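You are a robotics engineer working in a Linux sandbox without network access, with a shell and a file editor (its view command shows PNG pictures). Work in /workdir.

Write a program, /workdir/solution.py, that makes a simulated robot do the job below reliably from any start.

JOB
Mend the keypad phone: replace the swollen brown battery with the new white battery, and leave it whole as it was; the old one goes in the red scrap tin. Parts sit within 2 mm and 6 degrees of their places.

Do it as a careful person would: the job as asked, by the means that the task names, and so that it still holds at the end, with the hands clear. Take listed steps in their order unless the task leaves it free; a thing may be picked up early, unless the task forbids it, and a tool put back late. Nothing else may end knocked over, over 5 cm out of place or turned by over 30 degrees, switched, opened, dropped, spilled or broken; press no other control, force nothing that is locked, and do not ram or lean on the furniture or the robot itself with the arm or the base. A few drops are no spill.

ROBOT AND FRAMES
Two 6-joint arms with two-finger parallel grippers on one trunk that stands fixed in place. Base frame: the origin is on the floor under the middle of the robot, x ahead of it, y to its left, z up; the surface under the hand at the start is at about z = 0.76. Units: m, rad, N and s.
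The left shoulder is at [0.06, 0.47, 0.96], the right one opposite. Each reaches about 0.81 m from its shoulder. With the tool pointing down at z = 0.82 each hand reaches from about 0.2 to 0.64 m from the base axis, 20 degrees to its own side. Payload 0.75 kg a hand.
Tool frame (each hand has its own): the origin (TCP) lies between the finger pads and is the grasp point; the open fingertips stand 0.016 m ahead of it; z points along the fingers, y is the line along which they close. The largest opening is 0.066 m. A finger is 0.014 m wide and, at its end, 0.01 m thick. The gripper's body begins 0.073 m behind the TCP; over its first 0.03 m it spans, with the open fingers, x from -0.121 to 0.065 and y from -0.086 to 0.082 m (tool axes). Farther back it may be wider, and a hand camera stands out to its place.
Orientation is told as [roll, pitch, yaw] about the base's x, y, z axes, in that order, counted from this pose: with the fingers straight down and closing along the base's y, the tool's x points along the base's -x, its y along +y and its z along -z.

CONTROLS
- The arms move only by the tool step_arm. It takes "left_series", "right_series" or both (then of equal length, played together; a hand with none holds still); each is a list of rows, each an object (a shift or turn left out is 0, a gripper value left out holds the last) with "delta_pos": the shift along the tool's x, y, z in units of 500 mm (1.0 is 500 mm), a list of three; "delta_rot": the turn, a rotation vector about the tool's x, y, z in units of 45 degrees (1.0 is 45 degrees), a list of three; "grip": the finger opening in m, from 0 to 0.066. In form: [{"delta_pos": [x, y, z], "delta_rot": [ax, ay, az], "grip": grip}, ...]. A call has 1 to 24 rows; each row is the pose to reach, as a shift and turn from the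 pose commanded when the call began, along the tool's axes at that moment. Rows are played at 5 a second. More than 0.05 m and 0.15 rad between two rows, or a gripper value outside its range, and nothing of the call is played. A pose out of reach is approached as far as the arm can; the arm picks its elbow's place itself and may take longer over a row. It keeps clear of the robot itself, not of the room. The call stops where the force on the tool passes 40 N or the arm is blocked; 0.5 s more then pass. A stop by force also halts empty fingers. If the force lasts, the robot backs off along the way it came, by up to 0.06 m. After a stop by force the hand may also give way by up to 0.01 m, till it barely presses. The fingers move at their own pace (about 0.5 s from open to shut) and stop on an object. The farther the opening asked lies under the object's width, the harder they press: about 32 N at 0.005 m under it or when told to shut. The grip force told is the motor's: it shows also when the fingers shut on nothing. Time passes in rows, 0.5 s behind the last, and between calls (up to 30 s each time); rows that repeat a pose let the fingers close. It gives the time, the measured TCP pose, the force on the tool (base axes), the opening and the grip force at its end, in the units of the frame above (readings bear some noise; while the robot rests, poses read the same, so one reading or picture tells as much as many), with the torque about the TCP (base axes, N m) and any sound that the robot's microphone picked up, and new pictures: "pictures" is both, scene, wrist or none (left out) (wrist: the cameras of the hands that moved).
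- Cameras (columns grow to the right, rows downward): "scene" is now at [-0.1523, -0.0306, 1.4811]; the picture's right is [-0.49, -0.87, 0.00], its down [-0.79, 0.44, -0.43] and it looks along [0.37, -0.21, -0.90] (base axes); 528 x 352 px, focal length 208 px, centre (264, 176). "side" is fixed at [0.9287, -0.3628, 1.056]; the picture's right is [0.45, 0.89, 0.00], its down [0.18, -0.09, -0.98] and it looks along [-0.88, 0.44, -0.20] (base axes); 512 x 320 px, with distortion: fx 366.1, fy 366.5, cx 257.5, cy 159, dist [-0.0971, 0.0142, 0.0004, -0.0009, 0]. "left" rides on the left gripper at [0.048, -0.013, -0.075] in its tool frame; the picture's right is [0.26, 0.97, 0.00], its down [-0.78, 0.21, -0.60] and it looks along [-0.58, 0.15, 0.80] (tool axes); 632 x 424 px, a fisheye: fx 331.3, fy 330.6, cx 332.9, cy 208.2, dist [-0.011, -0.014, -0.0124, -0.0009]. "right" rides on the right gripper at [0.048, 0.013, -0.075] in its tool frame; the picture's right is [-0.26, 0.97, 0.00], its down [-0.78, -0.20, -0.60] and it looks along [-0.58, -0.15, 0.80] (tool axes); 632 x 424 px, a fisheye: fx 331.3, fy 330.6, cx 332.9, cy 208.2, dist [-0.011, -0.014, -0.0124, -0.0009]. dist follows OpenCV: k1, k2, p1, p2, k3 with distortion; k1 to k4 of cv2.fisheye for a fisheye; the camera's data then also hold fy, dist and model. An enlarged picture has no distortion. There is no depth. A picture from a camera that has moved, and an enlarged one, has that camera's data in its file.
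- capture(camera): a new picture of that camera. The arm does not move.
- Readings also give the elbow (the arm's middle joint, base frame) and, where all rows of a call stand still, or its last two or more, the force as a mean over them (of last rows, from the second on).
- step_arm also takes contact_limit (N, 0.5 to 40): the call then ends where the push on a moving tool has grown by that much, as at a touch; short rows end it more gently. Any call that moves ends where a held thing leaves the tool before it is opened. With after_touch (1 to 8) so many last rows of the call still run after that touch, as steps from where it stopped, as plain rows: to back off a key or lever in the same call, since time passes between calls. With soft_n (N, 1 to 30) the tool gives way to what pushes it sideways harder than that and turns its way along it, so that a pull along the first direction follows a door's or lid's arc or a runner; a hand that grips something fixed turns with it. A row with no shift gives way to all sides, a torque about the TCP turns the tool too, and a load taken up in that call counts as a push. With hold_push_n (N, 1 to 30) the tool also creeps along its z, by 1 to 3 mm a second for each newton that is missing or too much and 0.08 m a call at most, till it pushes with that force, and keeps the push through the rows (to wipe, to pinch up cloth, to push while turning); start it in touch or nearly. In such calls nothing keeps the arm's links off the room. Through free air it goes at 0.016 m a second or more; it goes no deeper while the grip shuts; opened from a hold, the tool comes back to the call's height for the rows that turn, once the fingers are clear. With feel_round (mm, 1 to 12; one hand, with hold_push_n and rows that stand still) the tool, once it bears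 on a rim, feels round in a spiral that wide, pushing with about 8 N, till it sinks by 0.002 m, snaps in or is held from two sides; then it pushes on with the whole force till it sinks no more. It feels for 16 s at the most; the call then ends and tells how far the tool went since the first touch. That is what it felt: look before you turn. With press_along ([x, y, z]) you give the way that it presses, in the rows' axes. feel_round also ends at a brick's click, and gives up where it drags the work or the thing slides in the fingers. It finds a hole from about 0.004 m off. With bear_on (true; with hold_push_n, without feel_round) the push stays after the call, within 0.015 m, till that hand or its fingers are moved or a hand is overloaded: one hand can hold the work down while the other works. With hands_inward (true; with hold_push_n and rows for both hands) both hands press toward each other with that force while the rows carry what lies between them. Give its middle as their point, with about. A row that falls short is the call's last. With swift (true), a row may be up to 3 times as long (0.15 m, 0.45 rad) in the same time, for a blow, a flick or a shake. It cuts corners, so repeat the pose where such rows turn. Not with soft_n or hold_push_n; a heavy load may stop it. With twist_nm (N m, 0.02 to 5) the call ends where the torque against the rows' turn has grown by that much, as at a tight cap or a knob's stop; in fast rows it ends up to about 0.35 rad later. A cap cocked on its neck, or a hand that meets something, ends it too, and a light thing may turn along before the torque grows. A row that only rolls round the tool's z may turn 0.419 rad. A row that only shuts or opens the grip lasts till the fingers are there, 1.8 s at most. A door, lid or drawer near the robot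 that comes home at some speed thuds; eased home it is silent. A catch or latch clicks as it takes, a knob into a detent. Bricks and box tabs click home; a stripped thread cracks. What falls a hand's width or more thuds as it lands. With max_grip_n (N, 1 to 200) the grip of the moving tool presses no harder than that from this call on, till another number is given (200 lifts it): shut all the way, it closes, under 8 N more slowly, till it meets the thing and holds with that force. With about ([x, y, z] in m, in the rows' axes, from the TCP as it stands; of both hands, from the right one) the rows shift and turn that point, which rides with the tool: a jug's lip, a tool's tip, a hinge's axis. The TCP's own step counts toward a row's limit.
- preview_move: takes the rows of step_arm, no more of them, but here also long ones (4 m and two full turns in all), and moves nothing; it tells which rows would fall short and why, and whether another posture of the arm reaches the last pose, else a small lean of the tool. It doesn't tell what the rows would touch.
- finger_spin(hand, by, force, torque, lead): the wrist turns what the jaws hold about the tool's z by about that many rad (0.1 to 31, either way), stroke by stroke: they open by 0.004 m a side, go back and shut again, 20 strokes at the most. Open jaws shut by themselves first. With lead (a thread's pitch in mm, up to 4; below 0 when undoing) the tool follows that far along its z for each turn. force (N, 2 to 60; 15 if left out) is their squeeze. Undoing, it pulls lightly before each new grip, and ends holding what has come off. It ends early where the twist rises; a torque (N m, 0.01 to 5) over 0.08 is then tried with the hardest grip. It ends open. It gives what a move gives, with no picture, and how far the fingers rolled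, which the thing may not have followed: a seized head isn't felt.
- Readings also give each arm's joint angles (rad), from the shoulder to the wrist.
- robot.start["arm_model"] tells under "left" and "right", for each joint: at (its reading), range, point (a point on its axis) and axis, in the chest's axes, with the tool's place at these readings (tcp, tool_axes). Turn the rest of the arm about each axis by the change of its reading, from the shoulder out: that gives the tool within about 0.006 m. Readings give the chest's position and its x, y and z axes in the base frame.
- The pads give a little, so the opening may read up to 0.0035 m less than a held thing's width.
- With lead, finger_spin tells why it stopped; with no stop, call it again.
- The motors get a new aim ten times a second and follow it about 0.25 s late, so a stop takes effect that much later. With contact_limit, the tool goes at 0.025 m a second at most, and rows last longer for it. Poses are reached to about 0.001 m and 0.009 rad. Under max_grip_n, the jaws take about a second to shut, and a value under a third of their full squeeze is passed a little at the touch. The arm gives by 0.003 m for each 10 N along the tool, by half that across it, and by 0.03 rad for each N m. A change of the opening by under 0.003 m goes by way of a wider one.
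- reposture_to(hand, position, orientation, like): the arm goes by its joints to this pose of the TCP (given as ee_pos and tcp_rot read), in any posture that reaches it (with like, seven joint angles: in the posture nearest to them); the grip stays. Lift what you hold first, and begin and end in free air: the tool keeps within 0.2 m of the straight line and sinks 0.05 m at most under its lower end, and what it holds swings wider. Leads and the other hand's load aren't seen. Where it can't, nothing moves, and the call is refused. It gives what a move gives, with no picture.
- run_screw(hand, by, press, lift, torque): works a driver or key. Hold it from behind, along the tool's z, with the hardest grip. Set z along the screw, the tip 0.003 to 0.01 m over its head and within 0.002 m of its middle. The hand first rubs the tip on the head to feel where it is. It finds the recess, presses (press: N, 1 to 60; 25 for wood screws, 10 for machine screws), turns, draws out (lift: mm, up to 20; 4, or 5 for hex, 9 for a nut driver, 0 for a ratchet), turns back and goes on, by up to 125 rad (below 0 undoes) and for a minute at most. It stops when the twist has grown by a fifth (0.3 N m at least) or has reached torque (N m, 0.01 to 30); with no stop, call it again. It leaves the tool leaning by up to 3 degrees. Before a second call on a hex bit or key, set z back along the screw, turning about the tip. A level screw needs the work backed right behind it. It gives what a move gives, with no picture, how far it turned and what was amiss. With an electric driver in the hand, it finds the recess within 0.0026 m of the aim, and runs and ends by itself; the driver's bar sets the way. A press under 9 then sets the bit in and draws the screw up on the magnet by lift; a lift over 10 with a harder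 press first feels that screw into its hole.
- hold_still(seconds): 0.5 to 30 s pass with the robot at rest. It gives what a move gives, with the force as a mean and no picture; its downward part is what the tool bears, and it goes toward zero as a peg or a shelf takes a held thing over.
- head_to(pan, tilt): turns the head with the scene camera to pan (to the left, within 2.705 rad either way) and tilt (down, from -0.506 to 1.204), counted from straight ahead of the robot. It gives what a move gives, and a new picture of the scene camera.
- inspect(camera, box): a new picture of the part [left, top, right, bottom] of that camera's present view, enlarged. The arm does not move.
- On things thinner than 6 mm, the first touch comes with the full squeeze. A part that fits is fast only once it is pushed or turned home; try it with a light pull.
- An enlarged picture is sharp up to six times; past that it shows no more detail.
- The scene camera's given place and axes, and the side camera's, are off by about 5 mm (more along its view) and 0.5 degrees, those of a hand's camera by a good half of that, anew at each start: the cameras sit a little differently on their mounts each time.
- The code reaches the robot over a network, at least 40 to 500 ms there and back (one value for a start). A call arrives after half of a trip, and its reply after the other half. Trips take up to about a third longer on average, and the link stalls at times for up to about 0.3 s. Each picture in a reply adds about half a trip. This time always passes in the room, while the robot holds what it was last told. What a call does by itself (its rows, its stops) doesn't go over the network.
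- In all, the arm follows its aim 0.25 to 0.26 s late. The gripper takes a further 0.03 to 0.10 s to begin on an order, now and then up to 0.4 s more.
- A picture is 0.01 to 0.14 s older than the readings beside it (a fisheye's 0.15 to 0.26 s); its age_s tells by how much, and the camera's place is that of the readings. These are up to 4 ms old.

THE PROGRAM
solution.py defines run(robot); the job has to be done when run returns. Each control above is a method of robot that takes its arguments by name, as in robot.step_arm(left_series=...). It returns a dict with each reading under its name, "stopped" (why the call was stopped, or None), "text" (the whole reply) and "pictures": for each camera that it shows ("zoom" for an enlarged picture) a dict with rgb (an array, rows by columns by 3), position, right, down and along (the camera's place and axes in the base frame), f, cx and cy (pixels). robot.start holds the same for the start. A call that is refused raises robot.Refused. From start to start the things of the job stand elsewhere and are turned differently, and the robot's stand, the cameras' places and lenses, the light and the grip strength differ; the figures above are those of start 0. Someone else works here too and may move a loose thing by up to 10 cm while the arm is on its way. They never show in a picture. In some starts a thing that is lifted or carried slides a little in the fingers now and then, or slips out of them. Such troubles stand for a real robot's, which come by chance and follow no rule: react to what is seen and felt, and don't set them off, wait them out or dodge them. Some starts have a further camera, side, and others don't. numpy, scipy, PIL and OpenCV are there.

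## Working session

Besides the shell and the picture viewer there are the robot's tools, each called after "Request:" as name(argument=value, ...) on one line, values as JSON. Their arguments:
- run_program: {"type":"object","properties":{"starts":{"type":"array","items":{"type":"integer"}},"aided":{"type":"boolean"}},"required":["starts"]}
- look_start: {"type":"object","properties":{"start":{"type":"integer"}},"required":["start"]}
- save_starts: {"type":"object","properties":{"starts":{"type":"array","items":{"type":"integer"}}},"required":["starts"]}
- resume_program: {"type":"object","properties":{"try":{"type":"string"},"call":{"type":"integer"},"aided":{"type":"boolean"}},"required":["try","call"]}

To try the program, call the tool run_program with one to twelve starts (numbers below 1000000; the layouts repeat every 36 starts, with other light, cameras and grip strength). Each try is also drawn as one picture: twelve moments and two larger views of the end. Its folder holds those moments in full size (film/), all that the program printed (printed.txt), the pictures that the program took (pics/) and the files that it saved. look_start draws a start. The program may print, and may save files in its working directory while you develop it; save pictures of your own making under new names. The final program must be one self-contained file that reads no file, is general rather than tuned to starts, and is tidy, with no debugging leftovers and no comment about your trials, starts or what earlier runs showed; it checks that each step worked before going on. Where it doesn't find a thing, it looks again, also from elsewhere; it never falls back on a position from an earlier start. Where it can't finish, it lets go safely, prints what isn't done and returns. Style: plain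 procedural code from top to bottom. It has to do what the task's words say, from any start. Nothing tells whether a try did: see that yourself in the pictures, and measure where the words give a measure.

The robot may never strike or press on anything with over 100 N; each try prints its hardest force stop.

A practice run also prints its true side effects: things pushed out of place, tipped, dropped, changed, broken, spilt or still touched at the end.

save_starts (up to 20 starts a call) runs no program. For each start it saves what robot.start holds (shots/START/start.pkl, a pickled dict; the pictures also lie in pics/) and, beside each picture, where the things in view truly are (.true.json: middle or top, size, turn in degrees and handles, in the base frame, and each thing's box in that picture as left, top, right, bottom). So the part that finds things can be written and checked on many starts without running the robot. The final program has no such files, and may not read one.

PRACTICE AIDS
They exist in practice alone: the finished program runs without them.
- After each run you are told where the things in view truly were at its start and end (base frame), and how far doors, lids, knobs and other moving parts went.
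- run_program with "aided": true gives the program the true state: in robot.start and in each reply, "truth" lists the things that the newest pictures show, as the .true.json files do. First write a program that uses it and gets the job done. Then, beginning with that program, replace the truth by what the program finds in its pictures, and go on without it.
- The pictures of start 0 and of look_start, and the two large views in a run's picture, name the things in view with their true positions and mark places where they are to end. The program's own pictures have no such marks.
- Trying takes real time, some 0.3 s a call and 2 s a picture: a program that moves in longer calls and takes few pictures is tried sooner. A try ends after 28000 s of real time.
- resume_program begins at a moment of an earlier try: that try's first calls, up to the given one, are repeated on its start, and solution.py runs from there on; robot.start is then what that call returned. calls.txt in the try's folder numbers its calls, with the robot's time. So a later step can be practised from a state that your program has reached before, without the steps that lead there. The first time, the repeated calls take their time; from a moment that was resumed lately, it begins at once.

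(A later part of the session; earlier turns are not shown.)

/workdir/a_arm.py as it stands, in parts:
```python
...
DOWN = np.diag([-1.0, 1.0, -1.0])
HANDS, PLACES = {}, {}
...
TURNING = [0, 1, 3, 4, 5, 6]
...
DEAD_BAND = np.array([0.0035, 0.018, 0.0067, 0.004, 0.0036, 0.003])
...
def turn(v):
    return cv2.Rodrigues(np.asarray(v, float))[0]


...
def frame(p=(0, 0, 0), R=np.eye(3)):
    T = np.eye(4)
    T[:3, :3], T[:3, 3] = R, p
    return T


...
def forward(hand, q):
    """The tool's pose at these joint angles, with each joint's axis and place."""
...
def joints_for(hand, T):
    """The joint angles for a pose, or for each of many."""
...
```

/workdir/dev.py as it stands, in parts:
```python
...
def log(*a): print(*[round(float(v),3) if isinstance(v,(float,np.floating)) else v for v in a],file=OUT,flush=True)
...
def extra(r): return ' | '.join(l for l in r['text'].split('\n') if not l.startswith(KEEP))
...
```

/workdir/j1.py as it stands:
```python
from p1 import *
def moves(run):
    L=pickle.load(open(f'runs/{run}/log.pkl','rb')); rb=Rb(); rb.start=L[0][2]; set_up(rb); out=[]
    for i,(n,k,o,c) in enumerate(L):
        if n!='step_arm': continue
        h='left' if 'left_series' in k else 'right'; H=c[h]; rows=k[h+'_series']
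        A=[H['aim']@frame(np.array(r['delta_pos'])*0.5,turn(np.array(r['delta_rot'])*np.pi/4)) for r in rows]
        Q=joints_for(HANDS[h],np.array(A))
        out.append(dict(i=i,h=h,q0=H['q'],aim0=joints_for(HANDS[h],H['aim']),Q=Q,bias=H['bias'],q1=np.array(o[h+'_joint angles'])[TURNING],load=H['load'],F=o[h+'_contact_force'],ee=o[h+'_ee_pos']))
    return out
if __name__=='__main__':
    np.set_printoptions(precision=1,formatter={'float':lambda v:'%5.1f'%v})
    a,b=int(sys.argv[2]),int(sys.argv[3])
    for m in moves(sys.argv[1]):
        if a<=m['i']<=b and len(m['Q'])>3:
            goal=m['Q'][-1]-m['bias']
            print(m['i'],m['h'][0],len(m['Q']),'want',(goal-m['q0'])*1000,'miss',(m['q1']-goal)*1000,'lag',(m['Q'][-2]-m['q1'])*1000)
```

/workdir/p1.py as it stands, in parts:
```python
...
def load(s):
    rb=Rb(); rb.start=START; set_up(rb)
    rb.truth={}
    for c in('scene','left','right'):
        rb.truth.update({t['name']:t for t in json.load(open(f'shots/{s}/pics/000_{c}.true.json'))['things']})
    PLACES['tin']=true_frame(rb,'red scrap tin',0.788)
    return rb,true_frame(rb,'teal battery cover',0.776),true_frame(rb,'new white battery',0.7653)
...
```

Request:
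run_program(starts=[18,0,5,1], aided=true)

```text
start 18: the program ran to its end; ended at 411 s after 158 calls; force stops 0; side effects: none; picture: runs/031_start18/film.png
truly, at the start (base frame, m): black keypad phone middle [0.339, -0.015, 0.768], turned -86.0 degrees; new white battery middle [0.425, 0.17, 0.765], turned -162.0 degrees; teal battery cover middle [0.32, -0.016, 0.772], turned -86.0 degrees; tin top [0.372, -0.133, 0.764], turned -94.0 degrees; red scrap tin middle [0.372, -0.133, 0.774], turned -94.0 degrees; battery rest middle [0.429, 0.103, 0.766], turned -113.0 degrees; power bank button middle [0.614, -0.095, 0.779], slid to -0.0 (shut 0.0, open 0.002); charging board middle [0.55, 0.04, 0.763], turned -86.0 degrees; cordless soldering iron middle [0.693, -0.165, 0.786], turned 0.0 degrees; soldering iron rest middle [0.674, -0.165, 0.774], turned 0.0 degrees; red opened phone middle [0.535, 0.37, 0.764], turned -90.0 degrees; wireless power bank middle [0.695, -0.07, 0.769], turned -90.0 degrees; hot plate dial middle [0.685, 0.222, 0.788], turned to -50.0 degrees (shut -50.0, open 50.0)
truly, at the end (base frame, m): black keypad phone middle [0.338, -0.014, 0.768], turned -86.0 degrees; new white battery middle [0.425, 0.17, 0.765], turned -162.0 degrees; teal battery cover middle [0.291, 0.19, 0.764], turned -66.0 degrees; swollen brown battery middle [0.318, -0.016, 0.77], turned -86.0 degrees; tin top [0.372, -0.133, 0.764], turned -94.0 degrees; red scrap tin middle [0.372, -0.133, 0.774], turned -94.0 degrees; red opened phone middle [0.535, 0.37, 0.764], turned -90.0 degrees; battery rest middle [0.429, 0.103, 0.766], turned -113.0 degrees; hot plate power button middle [0.693, 0.348, 0.791], slid to -0.0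 (shut 0.0, open 0.002); gold back cover middle [0.68, 0.455, 0.763], turned -4.0 degrees
truly, parts that move: power bank button slides from 0 (shut) to 2 (open) mm: -0 at the start, -0 to -0 on the way, -0 at the end; hot plate dial turns from -50 (shut) to 50 (open) degrees: -50 at the start, -50 to -50 on the way, -50 at the end; hot plate power button slides from 0 (shut) to 2 (open) mm: -0 at the start, -0 to -0 on the way, -0 at the end; charger power button slides from 0 (shut) to 2 (open) mm: -0 at the start, -0 to -0 on the way, -0 at the end; charger lid turns from 0 (shut) to 105 (open) degrees: -0 at the start, -0 to -0 on the way, -0 at the end; soldering iron power button slides from 0 (shut) to 2 (open) mm: -0 at the start, -0 to -0 on the way, -0 at the end
Setback: the phone is not where it was
Setback: the phone is not where it was
Setback: the phone is not where it was
Setback: the phone is not where it was
Setback: the phone is not where it was
Setback: the phone is not where it was
Setback: the phone is not where it was
Setback: the phone is not where it was
Setback: the phone is not where it was
Setback: the phone is not where it was
Not done: taking the cover off, putting the old battery in the tin, fitting the new battery, closing the cover, putting the phone back

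start 0: the program ran to its end; ended at 634 s after 326 calls; force stops 0; side effects: none; picture: runs/031_start0/film.png
truly, at the start (base frame, m): black keypad phone middle [0.432, -0.051, 0.768], turned -119.0 degrees; new white battery middle [0.302, -0.066, 0.763], turned 111.0 degrees; teal battery cover middle [0.415, -0.042, 0.772], turned -119.0 degrees; tin top [0.342, -0.183, 0.764], turned -106.0 degrees; red scrap tin middle [0.342, -0.183, 0.774], turned -106.0 degrees; battery rest middle [0.295, 0.046, 0.766], turned -96.0 degrees; power bank button middle [0.614, -0.145, 0.779], slid to -0.0 (shut 0.0, open 0.002); charging board middle [0.55, -0.01, 0.763], turned -86.0 degrees; cordless soldering iron middle [0.692, -0.215, 0.786], turned 0.0 degrees; red opened phone middle [0.535, 0.32, 0.764], turned -90.0 degrees; soldering iron rest middle [0.674, -0.215, 0.774], turned 0.0 degrees; wireless power bank middle [0.695, -0.12, 0.769], turned -90.0 degrees; charger power button middle [0.677, -0.032, 0.785], slid to -0.0 (shut 0.0, open 0.002); hot plate dial middle [0.685, 0.172, 0.788], turned to -50.0 degrees (shut -50.0, open 50.0)
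truly, at the end (base frame, m): black keypad phone middle [0.433, -0.052, 0.768], turned -119.0 degrees; new white battery middle [0.302, -0.066, 0.763], turned 111.0 degrees; teal battery cover middle [0.395, 0.164, 0.764], turned 8.0 degrees; swollen brown battery middle [0.416, -0.042, 0.77], turned -119.0 degrees; tin top [0.342, -0.183, 0.764], turned -106.0 degrees; red scrap tin middle [0.342, -0.183, 0.774], turned -106.0 degrees; red opened phone middle [0.535, 0.32, 0.764], turned -90.0 degrees; battery rest middle [0.295, 0.046, 0.766], turned -96.0 degrees; power bank button middle [0.614, -0.145, 0.779], slid to -0.0 (shut 0.0, open 0.002); cordless soldering iron middle [0.692, -0.215, 0.786], turned 0.0 degrees; hot plate power button middle [0.693, 0.298, 0.791], slid to -0.0 (shut 0.0, open 0.002); gold back cover middle [0.68, 0.405, 0.763], turned -4.0 degrees
truly, parts that move: power bank button slides from 0 (shut) to 2 (open) mm: -0 at the start, -0 to -0 on the way, -0 at the end; charger power button slides from 0 (shut) to 2 (open) mm: -0 at the start, -0 to -0 on the way, -0 at the end; hot plate dial turns from -50 (shut) to 50 (open) degrees: -50 at the start, -50 to -50 on the way, -50 at the end; hot plate power button slides from 0 (shut) to 2 (open) mm: -0 at the start, -0 to -0 on the way, -0 at the end; charger lid turns from 0 (shut) to 105 (open) degrees: -0 at the start, -0 to -0 on the way, -0 at the end; soldering iron power button slides from 0 (shut) to 2 (open) mm: -0 at the start, -0 to -0 on the way, -0 at the end
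Setback: the fingers do not get down to the cover
Setback: the fingers do not get down to the cover
Setback: the fingers do not get down to the cover
Setback: the phone is not where it was
Setback: the phone is not where it was
Setback: the phone is not where it was
Setback: the phone is not where it was
Not done: taking the cover off, putting the old battery in the tin, fitting the new battery, closing the cover, putting the phone back

start 5: the program ran to its end; ended at 851 s after 417 calls; force stops 0; side effects: none; picture: runs/031_start5/film.png
truly, at the start (base frame, m): black keypad phone middle [0.424, -0.063, 0.768], turned -96.0 degrees; new white battery middle [0.473, 0.147, 0.763], turned -133.0 degrees; teal battery cover middle [0.406, -0.061, 0.772], turned -96.0 degrees; tin top [0.477, -0.191, 0.764], turned -106.0 degrees; red scrap tin middle [0.477, -0.191, 0.774], turned -106.0 degrees; battery rest middle [0.551, -0.015, 0.766], turned -96.0 degrees; charging board middle [0.65, -0.01, 0.763], turned -86.0 degrees; red opened phone middle [0.635, 0.32, 0.764], turned -90.0 degrees
truly, at the end (base frame, m): black keypad phone middle [0.427, -0.034, 0.768], turned -5.0 degrees; new white battery middle [0.473, 0.147, 0.763], turned -133.0 degrees; teal battery cover middle [0.35, -0.177, 0.764], turned 64.0 degrees; swollen brown battery middle [0.426, -0.054, 0.77], turned -5.0 degrees; tin top [0.477, -0.191, 0.764], turned -106.0 degrees; red scrap tin middle [0.477, -0.191, 0.774], turned -106.0 degrees; red opened phone middle [0.635, 0.32, 0.764], turned -90.0 degrees
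truly, parts that move: power bank button slides from 0 (shut) to 2 (open) mm: -0 at the start, -0 to -0 on the way, -0 at the end; soldering iron power button slides from 0 (shut) to 2 (open) mm: -0 at the start, -0 to -0 on the way, -0 at the end; charger lid turns from 0 (shut) to 105 (open) degrees: -0 at the start, -0 to -0 on the way, -0 at the end; hot plate dial turns from -50 (shut) to 50 (open) degrees: -50 at the start, -50 to -50 on the way, -50 at the end
Setback: the phone is not where it was
Not done: taking the cover off, putting the old battery in the tin, fitting the new battery, closing the cover, putting the phone back

start 1: the program ran to its end; ended at 720 s after 305 calls; force stops 0; side effects: none; picture: runs/031_start1/film.png
truly, at the start (base frame, m): black keypad phone middle [0.436, 0.109, 0.768], turned -104.0 degrees; new white battery middle [0.313, -0.134, 0.763], turned 70.0 degrees; teal battery cover middle [0.418, 0.114, 0.772], turned -104.0 degrees; tin top [0.468, -0.162, 0.764], turned -121.0 degrees; red opened phone middle [0.585, 0.27, 0.764], turned -90.0 degrees; red scrap tin middle [0.468, -0.162, 0.774], turned -121.0 degrees; battery rest middle [0.484, -0.001, 0.766], turned -107.0 degrees; charging board middle [0.6, -0.06, 0.763], turned -86.0 degrees
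truly, at the end (base frame, m): black keypad phone middle [0.397, 0.084, 0.768], turned -61.0 degrees; new white battery middle [0.313, -0.134, 0.763], turned 70.0 degrees; teal battery cover middle [0.322, 0.15, 0.764], turned 64.0 degrees; swollen brown battery middle [0.38, 0.074, 0.77], turned -61.0 degrees; tin top [0.468, -0.162, 0.764], turned -121.0 degrees; red scrap tin middle [0.468, -0.162, 0.774], turned -121.0 degrees; red opened phone middle [0.585, 0.27, 0.764], turned -90.0 degrees; power bank button middle [0.664, -0.195, 0.779], slid to -0.0 (shut 0.0, open 0.002)
truly, parts that move: power bank button slides from 0 (shut) to 2 (open) mm: -0 at the start, -0 to -0 on the way, -0 at the end; soldering iron power button slides from 0 (shut) to 2 (open) mm: -0 at the start, -0 to -0 on the way, -0 at the end; hot plate dial turns from -50 (shut) to 50 (open) degrees: -50 at the start, -50 to -50 on the way, -50 at the end; hot plate power button slides from 0 (shut) to 2 (open) mm: -0 at the start, -0 to -0 on the way, -0 at the end; charger power button slides from 0 (shut) to 2 (open) mm: -0 at the start, -0 to -0 on the way, -0 at the end; charger lid turns from 0 (shut) to 105 (open) degrees: -0 at the start, -0 to -0 on the way, -0 at the end
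Setback: the cover is not where it was
Setback: the phone is not where it was
Setback: the phone is not where it was
Setback: the phone is not where it was
Setback: the phone is not where it was
Not done: taking the cover off, putting the old battery in the tin, fitting the new battery, closing the cover, putting the phone back
```

```bash
cd /workdir; grep -v "truth" runs/031_start18/out.txt | head -70 | cut -c1-150
```

```text
open_phone call 0
eye left [ 0.58 -1.83 -5.13  0.12 -0.02 -0.2 ] 1.0
eye right [ 0.21 -0.76 -2.07  0.   -0.03 -0.02] 1.0
   spy TIN 0.02 0.264 [431.37  18.14 177.  ]
   spy TIN 0.28 0.694 [ 378.83 -126.84  177.  ]
   spy WHOLE 0.02 0.295 [ 408.48  -24.5  -102.  ]
   spy WHOLE 0.28 0.906 [317.92  -9.09   3.  ]
   plan opening 0.56
   worker right n-0.60 holder [-25.46  25.46   0.  ] spot [305.   90.   25.5]
   seen 0 call 10 WHOLE 1.0 d [ 2.24 -7.55  9.76 -0.72  3.04  3.5 ]
   seen 1 call 12 WHOLE 1.0 d [ 0.99 -0.94  0.09  0.09  0.09 -0.04]
   close left 0.025 [-0.25  0.1   4.65  0.01 -0.01  0.1 ]
   seen 2 call 14 WHOLE 1.0 d [ 1.19  0.37 -0.77  0.01  0.01  0.16]
   close left 0.012 [-0.99 -0.49  2.11  0.1   0.28  0.02]
   seen 3 call 17 WHOLE 0.991 d [-0.26 -0.44  1.63  2.95  0.1  -2.26]
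   seen 4 call 19 WHOLE 0.95 d [-0.36 -0.99 -0.84  0.11 -0.02  0.05]
   close right 0.024 [ 0.86  1.19  0.51 -0.1  -0.05 -0.01]
   seen 5 call 21 WHOLE 0.941 d [-0.32 -0.45  0.26 -0.06 -0.07  0.06]
   close right 0.012 [-0.33  0.9   0.93  0.06  0.17 -0.08]
   seen 6 call 23 WHOLE 0.902 d [ 0.45 -0.84 -0.23  0.01 -0.11  0.09]
   close right 0 [-0.55  0.42 -0.17 -0.06  0.17 -0.13]
   seen 7 call 25 WHOLE 0.84 d [-0.02 -0.02  0.48  0.01 -0.06 -0.22]
   call 27 step_arm heard: pop
   seen 8 call 34 COVER 0.926 d [ 1.03 -0.29  0.15  0.46 -0.13 -0.06]
   lags [2.42 2.75 2.63 4.23 9.04]
open_phone call 41
   spy TIN 0.02 0.693 [ 378.83 -126.74  177.  ]
   spy TIN 0.28 0.694 [ 378.83 -126.84  177.  ]
   spy WHOLE 0.02 0.481 [319.48  -8.23   3.39]
   spy WHOLE 0.28 0.867 [ 302.96   94.04 -150.  ]
   spy WITH_OLD 0.02 0.838 [316.55  -9.41   3.39]
   spy WITH_OLD 0.28 0.839 [316.85  -8.99   3.  ]
   spy COVER 0.02 0.928 [307.03  95.21  28.3 ]
   spy COVER 0.28 0.926 [306.51  94.8   27.  ]
   seen 9 call 48 COVER 0.871 d [-1.68 -1.42  0.78  0.8   3.89  4.31]
   seen 10 call 50 COVER 0.903 d [-0.35 -1.44  0.78  0.03 -0.65  0.14]
   close left 0.024 [-0.62  0.56  1.39 -0.56  0.75 -0.39]
   seen 11 call 52 COVER 0.863 d [ 1.97  0.53 -0.59  0.11 -0.41 -0.07]
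   close left 0.012 [-2.04  0.49  0.42  0.04  0.63 -0.41]
   seen 12 call 54 COVER 0.823 d [ 0.35 -0.82 -0.15 -0.01 -0.09  0.12]
   close left 0 [-0.75  0.09  0.62  0.    0.24 -0.51]
   seen 13 call 58 COVER 0.804 d [-0.02  0.04 -0.5  -0.28 -0.96  0.37]
   lags [0.56 0.65 0.92 2.32 6.22]
open_phone call 65
   spy TIN 0.02 0.693 [ 378.83 -126.74  177.  ]
   spy TIN 0.28 0.694 [ 378.83 -126.84  177.  ]
   spy WHOLE 0.02 0.06 [ 309.08  110.51 -156.  ]
   spy WHOLE 0.28 0.866 [285.33 192.5   24.  ]
   spy WITH_OLD 0.02 0.101 [ 315.31  110.87 -111.  ]
   spy WITH_OLD 0.28 0.84 [316.85  -8.99   3.  ]
   spy COVER 0.02 0.913 [ 289.82  194.74 -154.88]
   spy COVER 0.28 0.917 [ 289.83  194.67 -156.  ]
   plan opening 100
   plan shift 0.53 [305.  135.   46.5]
   seen 14 call 72 WHOLE 0.523 d [ 3.38 -2.29 -6.2   0.44  2.16  3.85]
   seen 15 call 74 WHOLE 0.483 d [ 0.9  -0.77 -0.14 -0.03 -0.3   0.04]
   seen 16 call 74 WHOLE 0.483 d [ 0.9  -0.77 -0.16  0.02 -0.36  0.04]
SETBACK the phone is not where it was
open_phone call 74
   spy TIN 0.02 0.692 [ 378.83 -126.74  177.  ]
   spy TIN 0.28 0.693 [ 378.83 -126.84  177.  ]
   spy WHOLE 0.02 0.862 [285.92 192.2   24.86]
   spy WHOLE 0.28 0.865 [285.33 192.5   24.  ]
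   spy WITH_OLD 0.02 0.41 [285.02 191.78  24.86]
   spy WITH_OLD 0.28 0.84 [316.85  -8.99   3.  ]
   spy COVER 0.02 0.916 [ 289.3   194.51 -156.  ]
   spy COVER 0.28 0.916 [ 289.83  194.67 -156.  ]
   plan opening 100
   plan shift 0.53 [305.  135.   46.5]
   seen 17 call 81 WHOLE 0.514 d [ 3.61 -2.88 -5.97  0.45  2.22  3.86]
```

```bash
cd /workdir && grep -v "truth\|spy" runs/031_start0/out.txt | head -64 | cut -c1-130; cat > j4.py <<'EOF'
import pickle,sys,numpy as np
np.set_printoptions(suppress=True, linewidth=220, precision=1)
for f in sys.argv[1:]:
    M=pickle.load(open(f+'/moves.pkl','rb'))
    for h in('left','right'):
        D=np.array([np.r_[q-f0,q-got+0,b] for n,c,l,f0,q,got,b in M if n==h and l])
        if not len(D): continue
        d,e,b=D[:,:6],D[:,6:12]*1000,D[:,12:]*1000
        need=e+b
        print(f,h,len(D))
        for nm,k in(('up',d>0.004),('dn',d<-0.004)):
            print('   ',nm,'n',k.sum(0),'need',np.array([np.median(need[k[:,j],j]) if k[:,j].any() else np.nan for j in range(6)]),'sd',np.array([need[k[:,j],j].std() if k[:,j].any() else np.nan for j in range(6)]))
EOF
python3 j4.py runs/031_start*
```

```text
open_phone call 0
eye left [ 0.2   0.61 -3.49  0.08 -0.02 -0.13] 1.0
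eye right [ 3.96  1.38 -1.89  0.02 -0.01 -0.03] 0.964
   plan opening 0.502
   worker left n-0.60 holder [21.98 28.64 14.5 ] spot [410.   60.   37.5]
   seen 0 call 10 WHOLE 0.99 d [-1.98 -5.31 -4.49  0.87 -1.58  2.91]
   seen 1 call 12 WHOLE 0.986 d [-1.01 -0.18 -0.99 -0.02 -0.17  0.15]
   close right 0.025 [ 1.55  0.82  0.58  0.06  0.09 -0.08]
   seen 2 call 14 WHOLE 0.97 d [-0.79 -0.78 -0.02  0.   -0.06  0.13]
   close right 0.012 [ 1.32 -0.08 -0.04 -0.04  0.03  0.01]
   seen 3 call 17 WHOLE 0.995 d [-0.72 -4.46  1.4   2.58 -0.48 -1.55]
   seen 4 call 19 WHOLE 0.991 d [-0.21 -2.26 -0.14 -0.09 -0.1  -0.  ]
   close left 0.024 [ 1.93 -0.23  5.59  0.06  0.01 -0.27]
   seen 5 call 21 WHOLE 0.977 d [ 0.59 -0.87  0.1  -0.12 -0.12 -0.07]
   close left 0.012 [ 1.59 -1.87  4.24 -0.24 -0.12 -0.07]
   seen 6 call 23 WHOLE 0.955 d [ 0.07 -0.23 -0.11  0.07 -0.12 -0.14]
   close left 0 [ 0.47 -0.88  3.68  0.01  0.25  0.13]
   seen 7 call 25 WHOLE 0.973 d [-0.34 -0.75 -0.36 -0.07  0.07  0.08]
   close left 0.012 [-0.37  0.09 -2.81  0.23  0.25 -0.27]
   seen 8 call 27 WHOLE 0.95 d [-0.03  0.24  0.58  0.02 -0.11 -0.09]
   close left 0 [ 0.53 -1.02  4.1  -0.13 -0.08  0.02]
   seen 9 call 29 WHOLE 1.0 d [-0.5   0.27 -0.99  0.05  0.17  0.08]
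   close left 0.012 [ 0.82  0.78 -2.92  0.1  -0.03  0.24]
   seen 10 call 31 WHOLE 0.941 d [ 0.46 -0.45  0.51  0.05 -0.13 -0.08]
   close left 0 [-0.17 -0.45  2.59 -0.29  0.21  0.2 ]
   seen 11 call 33 WHOLE 0.986 d [ 0.08 -0.22  0.14 -0.06  0.02 -0.02]
   close left 0.012 [-1.12  1.51 -5.47  0.67  0.25 -0.13]
   seen 12 call 35 WHOLE 0.941 d [ 0.3   0.72  0.24  0.05 -0.07  0.1 ]
   close left 0 [ 2.5  -0.53  3.67 -0.4  -0.19  0.06]
SETBACK the fingers do not get down to the cover
open_phone call 35
   plan opening 0.517
   worker left n-0.60 holder [21.98 28.64 14.5 ] spot [410.    60.    38.77]
   seen 13 call 45 WHOLE 0.981 d [-2.38 -5.12 -4.63  0.85 -1.46  1.61]
   seen 14 call 47 WHOLE 0.986 d [-0.83 -0.11 -1.16 -0.02 -0.26  0.15]
   close right 0.025 [ 0.92  0.13  0.9   0.12  0.16 -0.16]
   seen 15 call 49 WHOLE 0.97 d [-0.45 -0.37  0.59  0.03 -0.05  0.02]
   close right 0.012 [ 1.41  0.21 -0.12  0.06  0.16 -0.13]
   seen 16 call 52 WHOLE 1.0 d [-1.85 -5.27  1.56  2.41 -0.49 -2.75]
   seen 17 call 54 WHOLE 0.995 d [ 0.47 -0.89 -0.4   0.05 -0.14 -0.03]
   close left 0.024 [ 0.65  0.46  2.02 -0.13 -0.04  0.09]
   seen 18 call 56 WHOLE 0.977 d [ 0.07 -0.41 -0.41  0.08 -0.05 -0.13]
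   close left 0.012 [0.76 0.77 2.08 0.12 0.1  0.33]
   seen 19 call 58 WHOLE 0.922 d [ 0.5  -1.09  0.83 -0.13 -0.24 -0.09]
   close left 0 [ 0.75 -0.88  1.77 -0.22  0.03  0.03]
   seen 20 call 60 WHOLE 0.964 d [ 0.11 -0.32  0.6  -0.09 -0.04  0.03]
   close left 0.012 [-0.76  1.06 -7.1   0.6   0.4  -0.09]
   seen 21 call 62 WHOLE 0.932 d [-0.39 -0.29 -0.96  0.09  0.02 -0.1 ]
   close left 0 [ 0.54 -2.11  3.86 -0.53 -0.12 -0.1 ]
   seen 22 call 64 WHOLE 0.995 d [-0.37  0.29 -0.13 -0.08  0.07 -0.04]
   close left 0.012 [-0.76  0.13 -2.64  0.15  0.15  0.23]
   seen 23 call 66 WHOLE 0.923 d [ 0.61 -0.07  0.02  0.05 -0.09  0.13]
   close left 0 [ 0.07 -0.5   3.82 -0.4   0.05 -0.25]
   seen 24 call 68 WHOLE 0.968 d [-0.07  0.77  0.4   0.05  0.13  0.08]
   close left 0.012 [ 0.8  -0.49 -4.41  0.19 -0.18 -0.13]
   seen 25 call 70 WHOLE 0.955 d [-0.16  0.4  -0.32 -0.03 -0.03  0.02]
   close left 0 [ 1.98 -0.54  4.15 -0.28 -0.23  0.01]
SETBACK the fingers do not get down to the cover
open_phone call 70
   plan opening 0.517
   worker left n-0.60 holder [21.98 28.64 14.5 ] spot [410.    60.    38.87]
   seen 26 call 80 WHOLE 0.963 d [-2.85 -5.03 -4.86  0.82 -1.5   1.57]
   seen 27 call 82 WHOLE 0.986 d [-0.76  0.33 -1.11 -0.02 -0.18  0.  ]
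   close right 0.025 [ 0.16 -0.92 -1.41  0.02  0.23  0.09]
runs/031_start0 left 44
    up n [17 35 12 11  9 19] need [  1.    3.6  15.2 -13.8  -8.9  18.7] sd [1.6 3.  5.1 8.7 2.6 6.3]
    dn n [ 1  9  7 31 35 20] need [  6.6  -4.6  11.8 -10.   -9.6   4.8] sd [ 0.   2.5  4.9  9.   3.1 11.6]
runs/031_start0 right 24
    up n [ 5 18 10  6  7 11] need [-1.   0.3  7.3 -1.3  1.   3.6] sd [1.  4.4 3.7 3.  8.2 3.7]
    dn n [ 2  6  4 11 17  9] need [ 2.1 -5.1  4.  -0.7 -3.8  0.4] sd [0.2 2.2 4.2 3.  4.9 4.2]
runs/031_start1 left 31
    up n [ 1 24 20 13  6 10] need [  1.4  -0.6  13.1  -0.2 -12.    0.6] sd [0.  3.4 3.5 4.2 2.  2.6]
    dn n [ 9  6  4  3 25  8] need [  0.5  -8.1  11.9  -1.9 -12.8  -7.8] sd [1.9 4.5 3.1 2.9 4.3 5.1]
runs/031_start1 right 14
    up n [ 0 13  3  9  2  8] need [ nan  3.9  6.6 -1.1 -5.1 10.3] sd [nan 3.9 1.9 5.2 1.1 5.4]
    dn n [ 4  1  6  4 12  6] need [ 4.2 -2.6  3.2 -9.1 -6.5  1.5] sd [0.6 0.  3.4 3.5 2.7 5.2]
runs/031_start18 left 15
    up n [ 1 15  2 13  0  9] need [ 2.   2.8 12.  -2.9  nan  4.3] sd [0.  1.8 1.1 3.  nan 5.6]
    dn n [12  0 11  2 15  1] need [  1.5   nan   4.6  -2.2 -10.8 -11. ] sd [1.5 nan 5.  0.5 6.  0. ]
runs/031_start18 right 3
    up n [0 3 2 0 0 3] need [ nan -0.2  1.4  nan  nan  1.1] sd [nan 1.2 0.7 nan nan 2.1]
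    dn n [0 0 0 3 3 0] need [ nan  nan  nan -1.8 -0.5  nan] sd [nan nan nan 2.8 1.6 nan]
runs/031_start5 left 12
    up n [ 7 11  8  2  0  7] need [-0.5  7.7  7.2  0.   nan  5.5] sd [1.3 2.6 6.6 6.2 nan 5.3]
    dn n [ 0  1  1  9 12  4] need [ nan -5.6 12.1 -5.5 -6.2  0. ] sd [nan 0.  0.  5.3 6.8 4.8]
runs/031_start5 right 56
    up n [ 8 46 34 25 10 15] need [  0.6   2.1   7.8   2.9 -11.3   1.7] sd [1.5 3.2 5.6 4.1 3.2 2.4]
    dn n [ 6 10 10 10 46 27] need [  1.1  -3.3   5.5  -0.2 -11.1  -4.1] sd [1.6 5.  3.4 2.5 4.3 6.6]
```

```bash
cd /workdir && cat j3.py | head -50; python3 - <<'EOF'
exec(open('p1.py').read().split("if __name__")[0])
load(0)
np.set_printoptions(precision=1)
for f in ('031_start0','031_start5'):
    L=pickle.load(open(f'runs/{f}/log.pkl','rb'))
    n=0
    for i,(nm,k,o,c) in enumerate(L):
        if nm=='reposture_to' and n<10:
            h=HANDS[k['hand']]; n+=1
            q=np.array(o[h['name']+'_joint angles'])[TURNING]; qb=np.array(L[i-1][2][h['name']+'_joint angles'])[TURNING]
            print(f,i,h['name'],(np.array(k['like'])[TURNING]-q)*1000,'before',(np.array(k['like'])[TURNING]-qb)*1000,(np.array(o[h['name']+'_ee_pos'])-k['position'])*1000,extra(o)[:100])
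EOF
```

```text
from j1 import *
np.set_printoptions(precision=1,formatter={'float':lambda v:'%6.1f'%v})
M=[m for r in sys.argv[1:] for m in moves(r) if len(m['Q'])>3]
for j in range(6):
    X=[];Y=[]
    for m in M:
        Q=m['Q']; d=Q[-2,j]-Q[-1,j]
        if abs(abs(d)-DEAD_BAND[j])>1e-4 or len(Q)<9: continue
        T,ax,pt=forward(HANDS[m['h']],m['q1'])
        lever=lambda p: np.cross(ax[j],p-pt[j])[2]
        X.append([np.sign(d),1,lever(pt[2]) if j<2 else 0,lever(pt[3]) if j<3 else 0,lever(T[:3,3])]); Y.append((Q[-2,j]-m['q1'][j])*1000)
    X=np.array(X);Y=np.array(Y)
    for cols in ([0,1],[0,4],[0,1,4],[0,3],[0,2,3],[0,2,3,4],[0,1,2,3,4]):
        w=np.linalg.lstsq(X[:,cols],Y,rcond=None)[0]; print(j,len(Y),(X[:,0]>0).sum(),cols,w,'rms %.1f'%(X[:,cols]@w-Y).std()) if j in(1,2) or cols in([0,1],[0,1,4]) else 0
031_start0 2 left [ -3.6  -1.4  13.8   2.  -10.8  -4.6] before [ 7.4 17.6 11.8 -7.  -7.8  7.4] [ 0.6 -1.1  2.6] 
031_start0 5 right [1.  0.1 2.3 0.  1.3 2. ] before [ 4.  17.1  9.3 -7.   1.3  8. ] [ 0.7 -0.6  1.2] 
031_start0 38 left [-3.6 -3.4  8.8  3.  -8.8 -8.6] before [ -4.6  -1.4   8.8  14.   -5.8 -22.6] [-0.9 -0.4  1.3] 
031_start0 41 right [ 2.  -3.9  0.3 -2.   1.3  4. ] before [ 8.   0.1  0.3 -3.   6.3  8. ] [ 0.  -0.7 -0.1] 
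031_start0 73 left [ 0.4 -3.4  6.8  5.  -8.8 -3.6] before [  0.4  -3.4   6.8  14.   -5.8 -15.6] [0.5 0.1 1.5] 
031_start0 76 right [ 1.  -1.9 -4.7 -2.   5.3  4. ] before [ 1.   8.1 -4.7  0.   6.3  4. ] [-0.8 -0.6 -2. ] 
031_start0 115 right [ 1.  -1.9 -4.7  0.   1.3  2. ] before [ 4.  10.1 -4.7 -2.   3.3  6. ] [-0.3 -0.2 -2.6] 
031_start0 125 left [ 2.4 -4.4  3.8 -0.  -8.8  0.4] before [  2.4  -4.4   3.8  14.   -5.8 -15.6] [-1.2  0.4 -0.1] 
031_start0 159 left [ 2.4  0.6  1.8  2.  -8.8  2.4] before [ -1.6   0.6   1.8   7.   -7.8 -11.6] [-0.9  0.8  0.5] 
031_start0 164 right [ 1.   2.1 -2.7  0.  -5.7 -5. ] before [ 1.   7.1 -6.7  0.  -5.7 -6. ] [-1.4 -1.  -0.7] 
031_start5 2 left [ 5.1  4.5  2.  -5.   1.1  7.1] before [ 7.1 16.5  5.  -9.   6.1  5.1] [1.2 0.4 1.1] 
031_start5 5 right [ -3.9   0.5  11.   -2.  -12.9  -1.9] before [-1.9 18.5  9.  -3.  -4.9  1.1] [-0.1  1.9  2.6] 
031_start5 42 right [-6.9  6.5  2.   0.  -5.9 -3.9] before [-10.9   7.5   2.    3.    1.1  -8.9] [-2.   2.2  1.4] 
031_start5 69 left [ 0.1  2.5 -9.  -2.   2.1 -1.9] before [-1.9 11.5 -9.  -2.   4.1 -5.9] [-0.9  0.  -2.8] 
031_start5 80 right [ 1.1  4.5  4.  -3.  -5.9  3.1] before [-6.9  4.5  7.  -3.  -5.9 -5.9] [-1.  -0.1  2.1] 
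031_start5 110 right [ 0.1  2.5 12.   0.  -9.9  1.1] before [ 0.1  4.5 19.  -3.  -9.9  1.1] [1.7 0.4 2.5] 
031_start5 137 left [ 1.1  0.5  2.  -0.  -5.9  0.1] before [ 1.1  0.5  5.  -0.  -5.9 -1.9] [-0.7  0.9  0. ] 
031_start5 148 right [  3.1  -0.5   2.    0.  -11.9   5.1] before [ 3.1 12.5  2.  -2.  -5.9  7.1] [-0.7 -1.7 -0.4] 
031_start5 185 right [ 1.1 -0.5  9.   0.  -9.9  7.1] before [ 0.1  4.5  9.  -2.  -2.9  3.1] [1.6 1.  1. ] 
031_start5 212 left [  7.1  -0.5   9.   -2.  -16.9   3.1] before [  7.1  -0.5   5.   -0.  -12.9   3.1] [0.6 1.  1.4] 
```

```bash
cd /workdir && cat > j5.py <<'EOF'
exec(open('p1.py').read().split("if __name__")[0])
load(0)
np.set_printoptions(precision=1,formatter={'float':lambda v:'%6.1f'%v})
def moves(f,sync):
    L=pickle.load(open(f+'/log.pkl','rb')); out=[]; cmd={}; last={}
    for n,h in HANDS.items(): last[n]=np.array(L[0][2][n+'_joint angles'])[TURNING]; cmd[n]=forward(h,last[n])[0]
    for i,(nm,k,o,c) in enumerate(L):
        if nm=='reposture_to':
            h=HANDS[k['hand']]; q=np.array(o[h['name']+'_joint angles'])[TURNING]; last[h['name']]=q
            cmd[h['name']]=forward(h,q)[0] if sync=='meas' else frame(k['position'],DOWN)
        if nm=='step_arm':
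            n='left' if 'left_series' in k else 'right'; h=HANDS[n]
            A=np.array([cmd[n]@frame(np.array(r['delta_pos'])*0.5,turn(np.array(r['delta_rot'])*np.pi/4)) for r in k[n+'_series']]); cmd[n]=A[-1]
            q=np.array(o[n+'_joint angles'])[TURNING]
            if len(A)>=5 and i+1<len(L) and L[i+1][0]=='inspect' and not o['stopped']: out.append(dict(f=f,i=i,h=n,Q=joints_for(h,A),q0=last[n],q1=q))
            last[n]=q
    return out
if __name__=='__main__':
  for sync in('home','meas'):
    M=[m for f in sys.argv[1:] for m in moves(f,sync)]
    print(sync,len(M))
    for j in range(6):
        X=[];Y=[];G=[]
        for m in M:
            Q=m['Q']; d=Q[-2,j]-Q[-1,j]
            if abs(d)<0.8*DEAD_BAND[j] or (m['q1'][j]-m['q0'][j])*np.sign(d)<0.004: continue
            T,ax,pt=forward(HANDS[m['h']],m['q1'])
            lever=lambda p: np.cross(ax[j],p-pt[j])[2]
            X.append([np.sign(d),1,lever(pt[2]) if j<2 else 0,lever(pt[3]) if j<3 else 0,lever(T[:3,3])]); Y.append((Q[-2,j]-m['q1'][j])*1000); G.append(m['f'][-3:]+m['h'][0])
        X=np.array(X);Y=np.array(Y);G=np.array(G)
        for cols in ([0,1],[0,4],[0,1,4],[0,2,3,4]) if j in(1,2) else ([0],[0,1,4],):
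            w=np.linalg.lstsq(X[:,cols],Y,rcond=None)[0]; r=Y-X[:,cols]@w
            print(j,len(Y),(X[:,0]>0).sum(),cols,w,'rms %.1f'%np.sqrt((r**2).mean()),'| by run',np.array([r[G==g].mean() for g in np.unique(G)]) if cols==[0,1,4] else '')
EOF
python3 j5.py runs/031_start*
```

```text
home 269
0 161 99 [0] [   2.8] rms 3.0 | by run 
0 161 99 [0, 1, 4] [   2.3    2.3    0.0] rms 2.1 | by run [   0.1   -1.8   -0.3    0.5   -0.0   -0.7    1.9    1.1]
1 266 220 [0, 1] [  22.2  -26.2] rms 4.9 | by run 
1 266 220 [0, 4] [  21.1   48.9] rms 4.4 | by run 
1 266 220 [0, 1, 4] [  21.7  -10.1   30.7] rms 4.0 | by run [   1.9   -1.4   -0.8   -1.0    1.4   -1.3    1.8   -1.5]
1 266 220 [0, 2, 3, 4] [  21.4   50.8   42.1  -13.0] rms 3.5 | by run 
2 187 77 [0, 1] [   6.1    3.5] rms 6.0 | by run 
2 187 77 [0, 4] [   6.1  -11.1] rms 6.2 | by run 
2 187 77 [0, 1, 4] [   6.1    9.6   22.4] rms 5.9 | by run [   2.5   -4.3    1.0   -1.1   -1.2    1.6   -2.5   -7.4]
2 187 77 [0, 2, 3, 4] [   6.1   -0.0  -64.2   45.8] rms 5.7 | by run 
3 173 96 [0] [   6.4] rms 8.2 | by run 
3 173 96 [0, 1, 4] [   3.4   -2.9  133.0] rms 5.2 | by run [  -3.3    0.7    0.7   -1.9   -0.6    3.2   -1.0    8.5]
4 251 53 [0] [   9.2] rms 9.5 | by run 
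4 251 53 [0, 1, 4] [   3.6   -9.9   -6.5] rms 5.1 | by run [  -1.3    4.9   -1.1   -0.4    2.7   -0.8   -1.3   10.5]
5 199 104 [0] [   5.9] rms 9.2 | by run 
5 199 104 [0, 1, 4] [   5.8    4.0    0.0] rms 8.3 | by run [   6.7   -2.0   -3.3    3.2    0.2   -4.7   -2.5   -2.2]
meas 269
0 161 99 [0] [   3.0] rms 3.1 | by run 
0 161 99 [0, 1, 4] [   2.6    1.3    0.0] rms 2.8 | by run [   0.3   -1.2    1.8   -2.5   -1.8    0.5   -0.0   -0.6]
1 266 220 [0, 1] [  22.1  -26.1] rms 4.6 | by run 
1 266 220 [0, 4] [  20.9   48.0] rms 5.0 | by run 
1 266 220 [0, 1, 4] [  21.8  -16.0   19.2] rms 4.2 | by run [   2.3   -2.0   -2.6    1.4    1.4   -0.6    0.9   -1.1]
1 266 220 [0, 2, 3, 4] [  21.4    7.1   77.2  -26.4] rms 3.8 | by run 
2 187 77 [0, 1] [   6.9    0.2] rms 9.2 | by run 
2 187 77 [0, 4] [   6.9    0.6] rms 9.2 | by run 
2 187 77 [0, 1, 4] [   6.9    9.0   31.9] rms 9.0 | by run [   4.2    3.3    2.8  -13.9    0.2    0.7   -3.1   -8.7]
2 187 77 [0, 2, 3, 4] [   6.9   -0.0  -59.4   53.3] rms 8.9 | by run 
3 173 96 [0] [   4.7] rms 7.1 | by run 
3 173 96 [0, 1, 4] [   2.4   -0.8   93.3] rms 5.8 | by run [  -2.5    0.9    3.6   -6.3    6.0    2.0   -2.7   -0.1]
4 251 53 [0] [   6.2] rms 6.7 | by run 
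4 251 53 [0, 1, 4] [   3.5   -4.5    8.5] rms 5.5 | by run [  -0.2   -1.7   -1.0    6.6    1.6   -1.2    0.6    6.5]
5 198 103 [0] [   4.2] rms 6.4 | by run 
5 198 103 [0, 1, 4] [   4.1    2.0    0.0] rms 6.1 | by run [   3.5    0.7   -3.1    1.6   -2.9   -2.2    0.4    0.6]
```

```bash
cd /workdir && for s in 0 5 1; do echo == $s; grep -v "truth\|seen\|close\|TIN\| 0.02 " runs/031_start$s/out.txt | head -48 | cut -c1-130 | awk '!a[substr($0,1,24)]++'; done; grep -B6 -m1 "SETBACK" runs/031_start1/out.txt | cut -c1-140
```

```text
== 0
open_phone call 0
eye left [ 0.2   0.61 -3.49  0.08 -0.02 -0.13] 1.0
   spy WHOLE 0.28 0.934 [420.94 -39.15 -30.  ]
   plan opening 0.502
   worker left n-0.60 holder [21.98 28.64 14.5 ] spot [410.   60.   37.5]
SETBACK the fingers do not get down to the cover
open_phone call 35
   spy WHOLE 0.28 0.932 [420.94 -39.15 -30.  ]
   plan opening 0.517
open_phone call 70
   call 109 step_arm heard: pop
   lags [-1.57 -0.16  0.72  4.23]
open_phone call 122
   spy WHOLE 0.28 0.87 [408.18  64.53  42.  ]
   spy WITH_OLD 0.28 0.839 [419.97 -41.6  -27.  ]
   spy COVER 0.28 0.926 [ 413.85   64.98 -138.  ]
   plan opening 0.401
   worker right F+0.45 holder [-18.2   31.53 -29.  ] spot [290. 150.  87.]
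open_phone call 156
   spy WHOLE 0.28 0.869 [408.18  64.53  42.  ]
   lags [ 5.07  0.94 -2.43  3.75  8.03]
open_phone call 215
   spy WHOLE 0.28 0.866 [295.54 152.49 -96.  ]
   spy COVER 0.28 0.929 [299.5  153.41 -96.  ]
   lags [0.37 0.81 1.51 1.48 5.06]
open_phone call 239
   spy WHOLE 0.28 0.873 [394.49 120.88 -69.  ]
   spy COVER 0.28 0.92 [399.28 121.09 111.  ]
   lags [-0.34 -0.24  0.15  1.58  4.3 ]
open_phone call 263
   spy WHOLE 0.28 0.859 [484.9  180.52 -66.  ]
   spy COVER 0.28 0.911 [490.87 181.27 117.  ]
   lags [-0.65  1.34  0.92  0.94  5.05]
open_phone call 287
   spy WHOLE 0.28 0.876 [395.92 163.68  99.  ]
== 5
open_phone call 0
eye left [-1.23  1.48 -0.8   0.06 -0.01 -0.08] 1.0
eye right [-2.31  1.47 -1.44 -0.03 -0.02  0.03] 0.964
   spy WHOLE 0.28 0.91 [419.28 -61.07  -6.  ]
   plan opening 1.701
   plan shift 0.486 [425. -60.  84.]
   lags [1.9  0.89 1.38 2.57 5.54]
open_phone call 39
   spy WHOLE 0.28 0.937 [440.05 -58.16  84.  ]
   plan opening 0.357
   worker right F+0.45 holder [-14.13  34.11 -43.48] spot [350.  -75.  106.5]
   call 63 step_arm heard: pop
   lags [ 0.25 -0.22  1.46  0.96  5.34]
open_phone call 77
   spy WHOLE 0.28 0.857 [363.06 -69.8  -72.  ]
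   spy WITH_OLD 0.28 0.828 [438.05 -52.14  84.  ]
   spy COVER 0.28 0.937 [366.82 -70.86 108.  ]
   lags [-0.3  -1.13 -0.9   1.3   6.14]
open_phone call 106
   spy WHOLE 0.28 0.851 [ 358.75 -188.74  108.  ]
   spy COVER 0.28 0.933 [ 362.26 -189.86  108.  ]
   plan opening 0.438
   lags [ 1.02 -0.16  1.47  1.64  6.32]
open_phone call 145
   spy WHOLE 0.28 0.858 [361.33 -71.75 -69.  ]
   spy COVER 0.28 0.936 [365.1  -73.15 108.  ]
   lags [1.15 3.38 1.   1.24 5.46]
open_phone call 182
   spy COVER 0.28 0.934 [ 363.5  -189.82  108.  ]
   plan opening 0.439
   lags [ 1.18 -0.53 -1.8   1.66  6.36]
open_phone call 220
   spy WHOLE 0.28 0.859 [360.96 -69.6  -72.  ]
   spy COVER 0.28 0.94 [365.43 -70.94 108.  ]
   lags [0.43 0.75 1.16 1.56 5.77]
open_phone call 245
   plan opening 0.437
== 1
open_phone call 0
eye left [-0.92  2.55  0.3  -0.06 -0.    0.16] 1.0
eye right [ 1.79  3.81 -2.78 -0.03 -0.   -0.02] 1.0
   spy WHOLE 0.28 0.935 [415.61 108.46 -15.  ]
   plan opening 100
   plan shift 0.511 [380.  75.  30.]
   lags [0.53 1.93 5.14]
open_phone call 37
   spy WHOLE 0.28 0.937 [379.07  68.75  30.  ]
   plan opening 0.384
   worker right n-0.60 holder [-18.2   31.53 -29.  ] spot [305.   135.    52.54]
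   call 61 step_arm heard: pop
   lags [3.08 4.09 2.6  6.23 3.98 8.69]
open_phone call 76
   spy WHOLE 0.28 0.869 [288.22 143.75  57.  ]
   spy WITH_OLD 0.28 0.852 [377.02  68.71  27.  ]
   spy COVER 0.28 0.933 [292.01 144.36  57.  ]
   plan opening 0.646
   lags [-3.27  0.64  4.83]
open_phone call 116
   spy WHOLE 0.28 0.884 [296.16  -3.68 -30.  ]
   spy COVER 0.28 0.937 [300.51  -3.76 150.  ]
   lags [1.57 1.96 2.28 2.19 6.35]
open_phone call 151
   spy WHOLE 0.28 0.877 [285.71  98.47  81.  ]
   spy COVER 0.28 0.929 [289.14  99.92 -99.  ]
   plan opening 0.368
   worker right F+0.45 holder [18.2  31.53 29.  ] spot [305.  -15.  148.5]
   lags [-0.03 -0.38  1.63  6.18]
open_phone call 190
   spy COVER 0.28 0.935 [301.07 -16.79 150.  ]
SETBACK the cover is not where it was
open_phone call 199
   spy WHOLE 0.28 0.879 [352.95 -48.97 -27.  ]
   lags [0.81 2.03 1.57 4.99]
open_phone call 225
   spy WHOLE 0.28 0.868 [283.63  31.4  -45.  ]
   lags [0.91 1.72 0.55 3.07 5.72]
open_phone call 256
   spy WHOLE 0.28 0.884 [296.3  -16.14 -27.  ]
   spy WITH_OLD 0.02 0.231 [ 298.26  101.55 -162.04]
   spy WITH_OLD 0.28 0.852 [377.02  68.71  27.  ]
   spy COVER 0.02 0.939 [301.55 -16.38 151.28]
   spy COVER 0.28 0.935 [301.07 -16.79 150.  ]
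   seen 54 call 199 COVER 0.2 d [-35.65  -1.78   0.88   0.14  -0.01   0.98]
SETBACK the cover is not where it was
```

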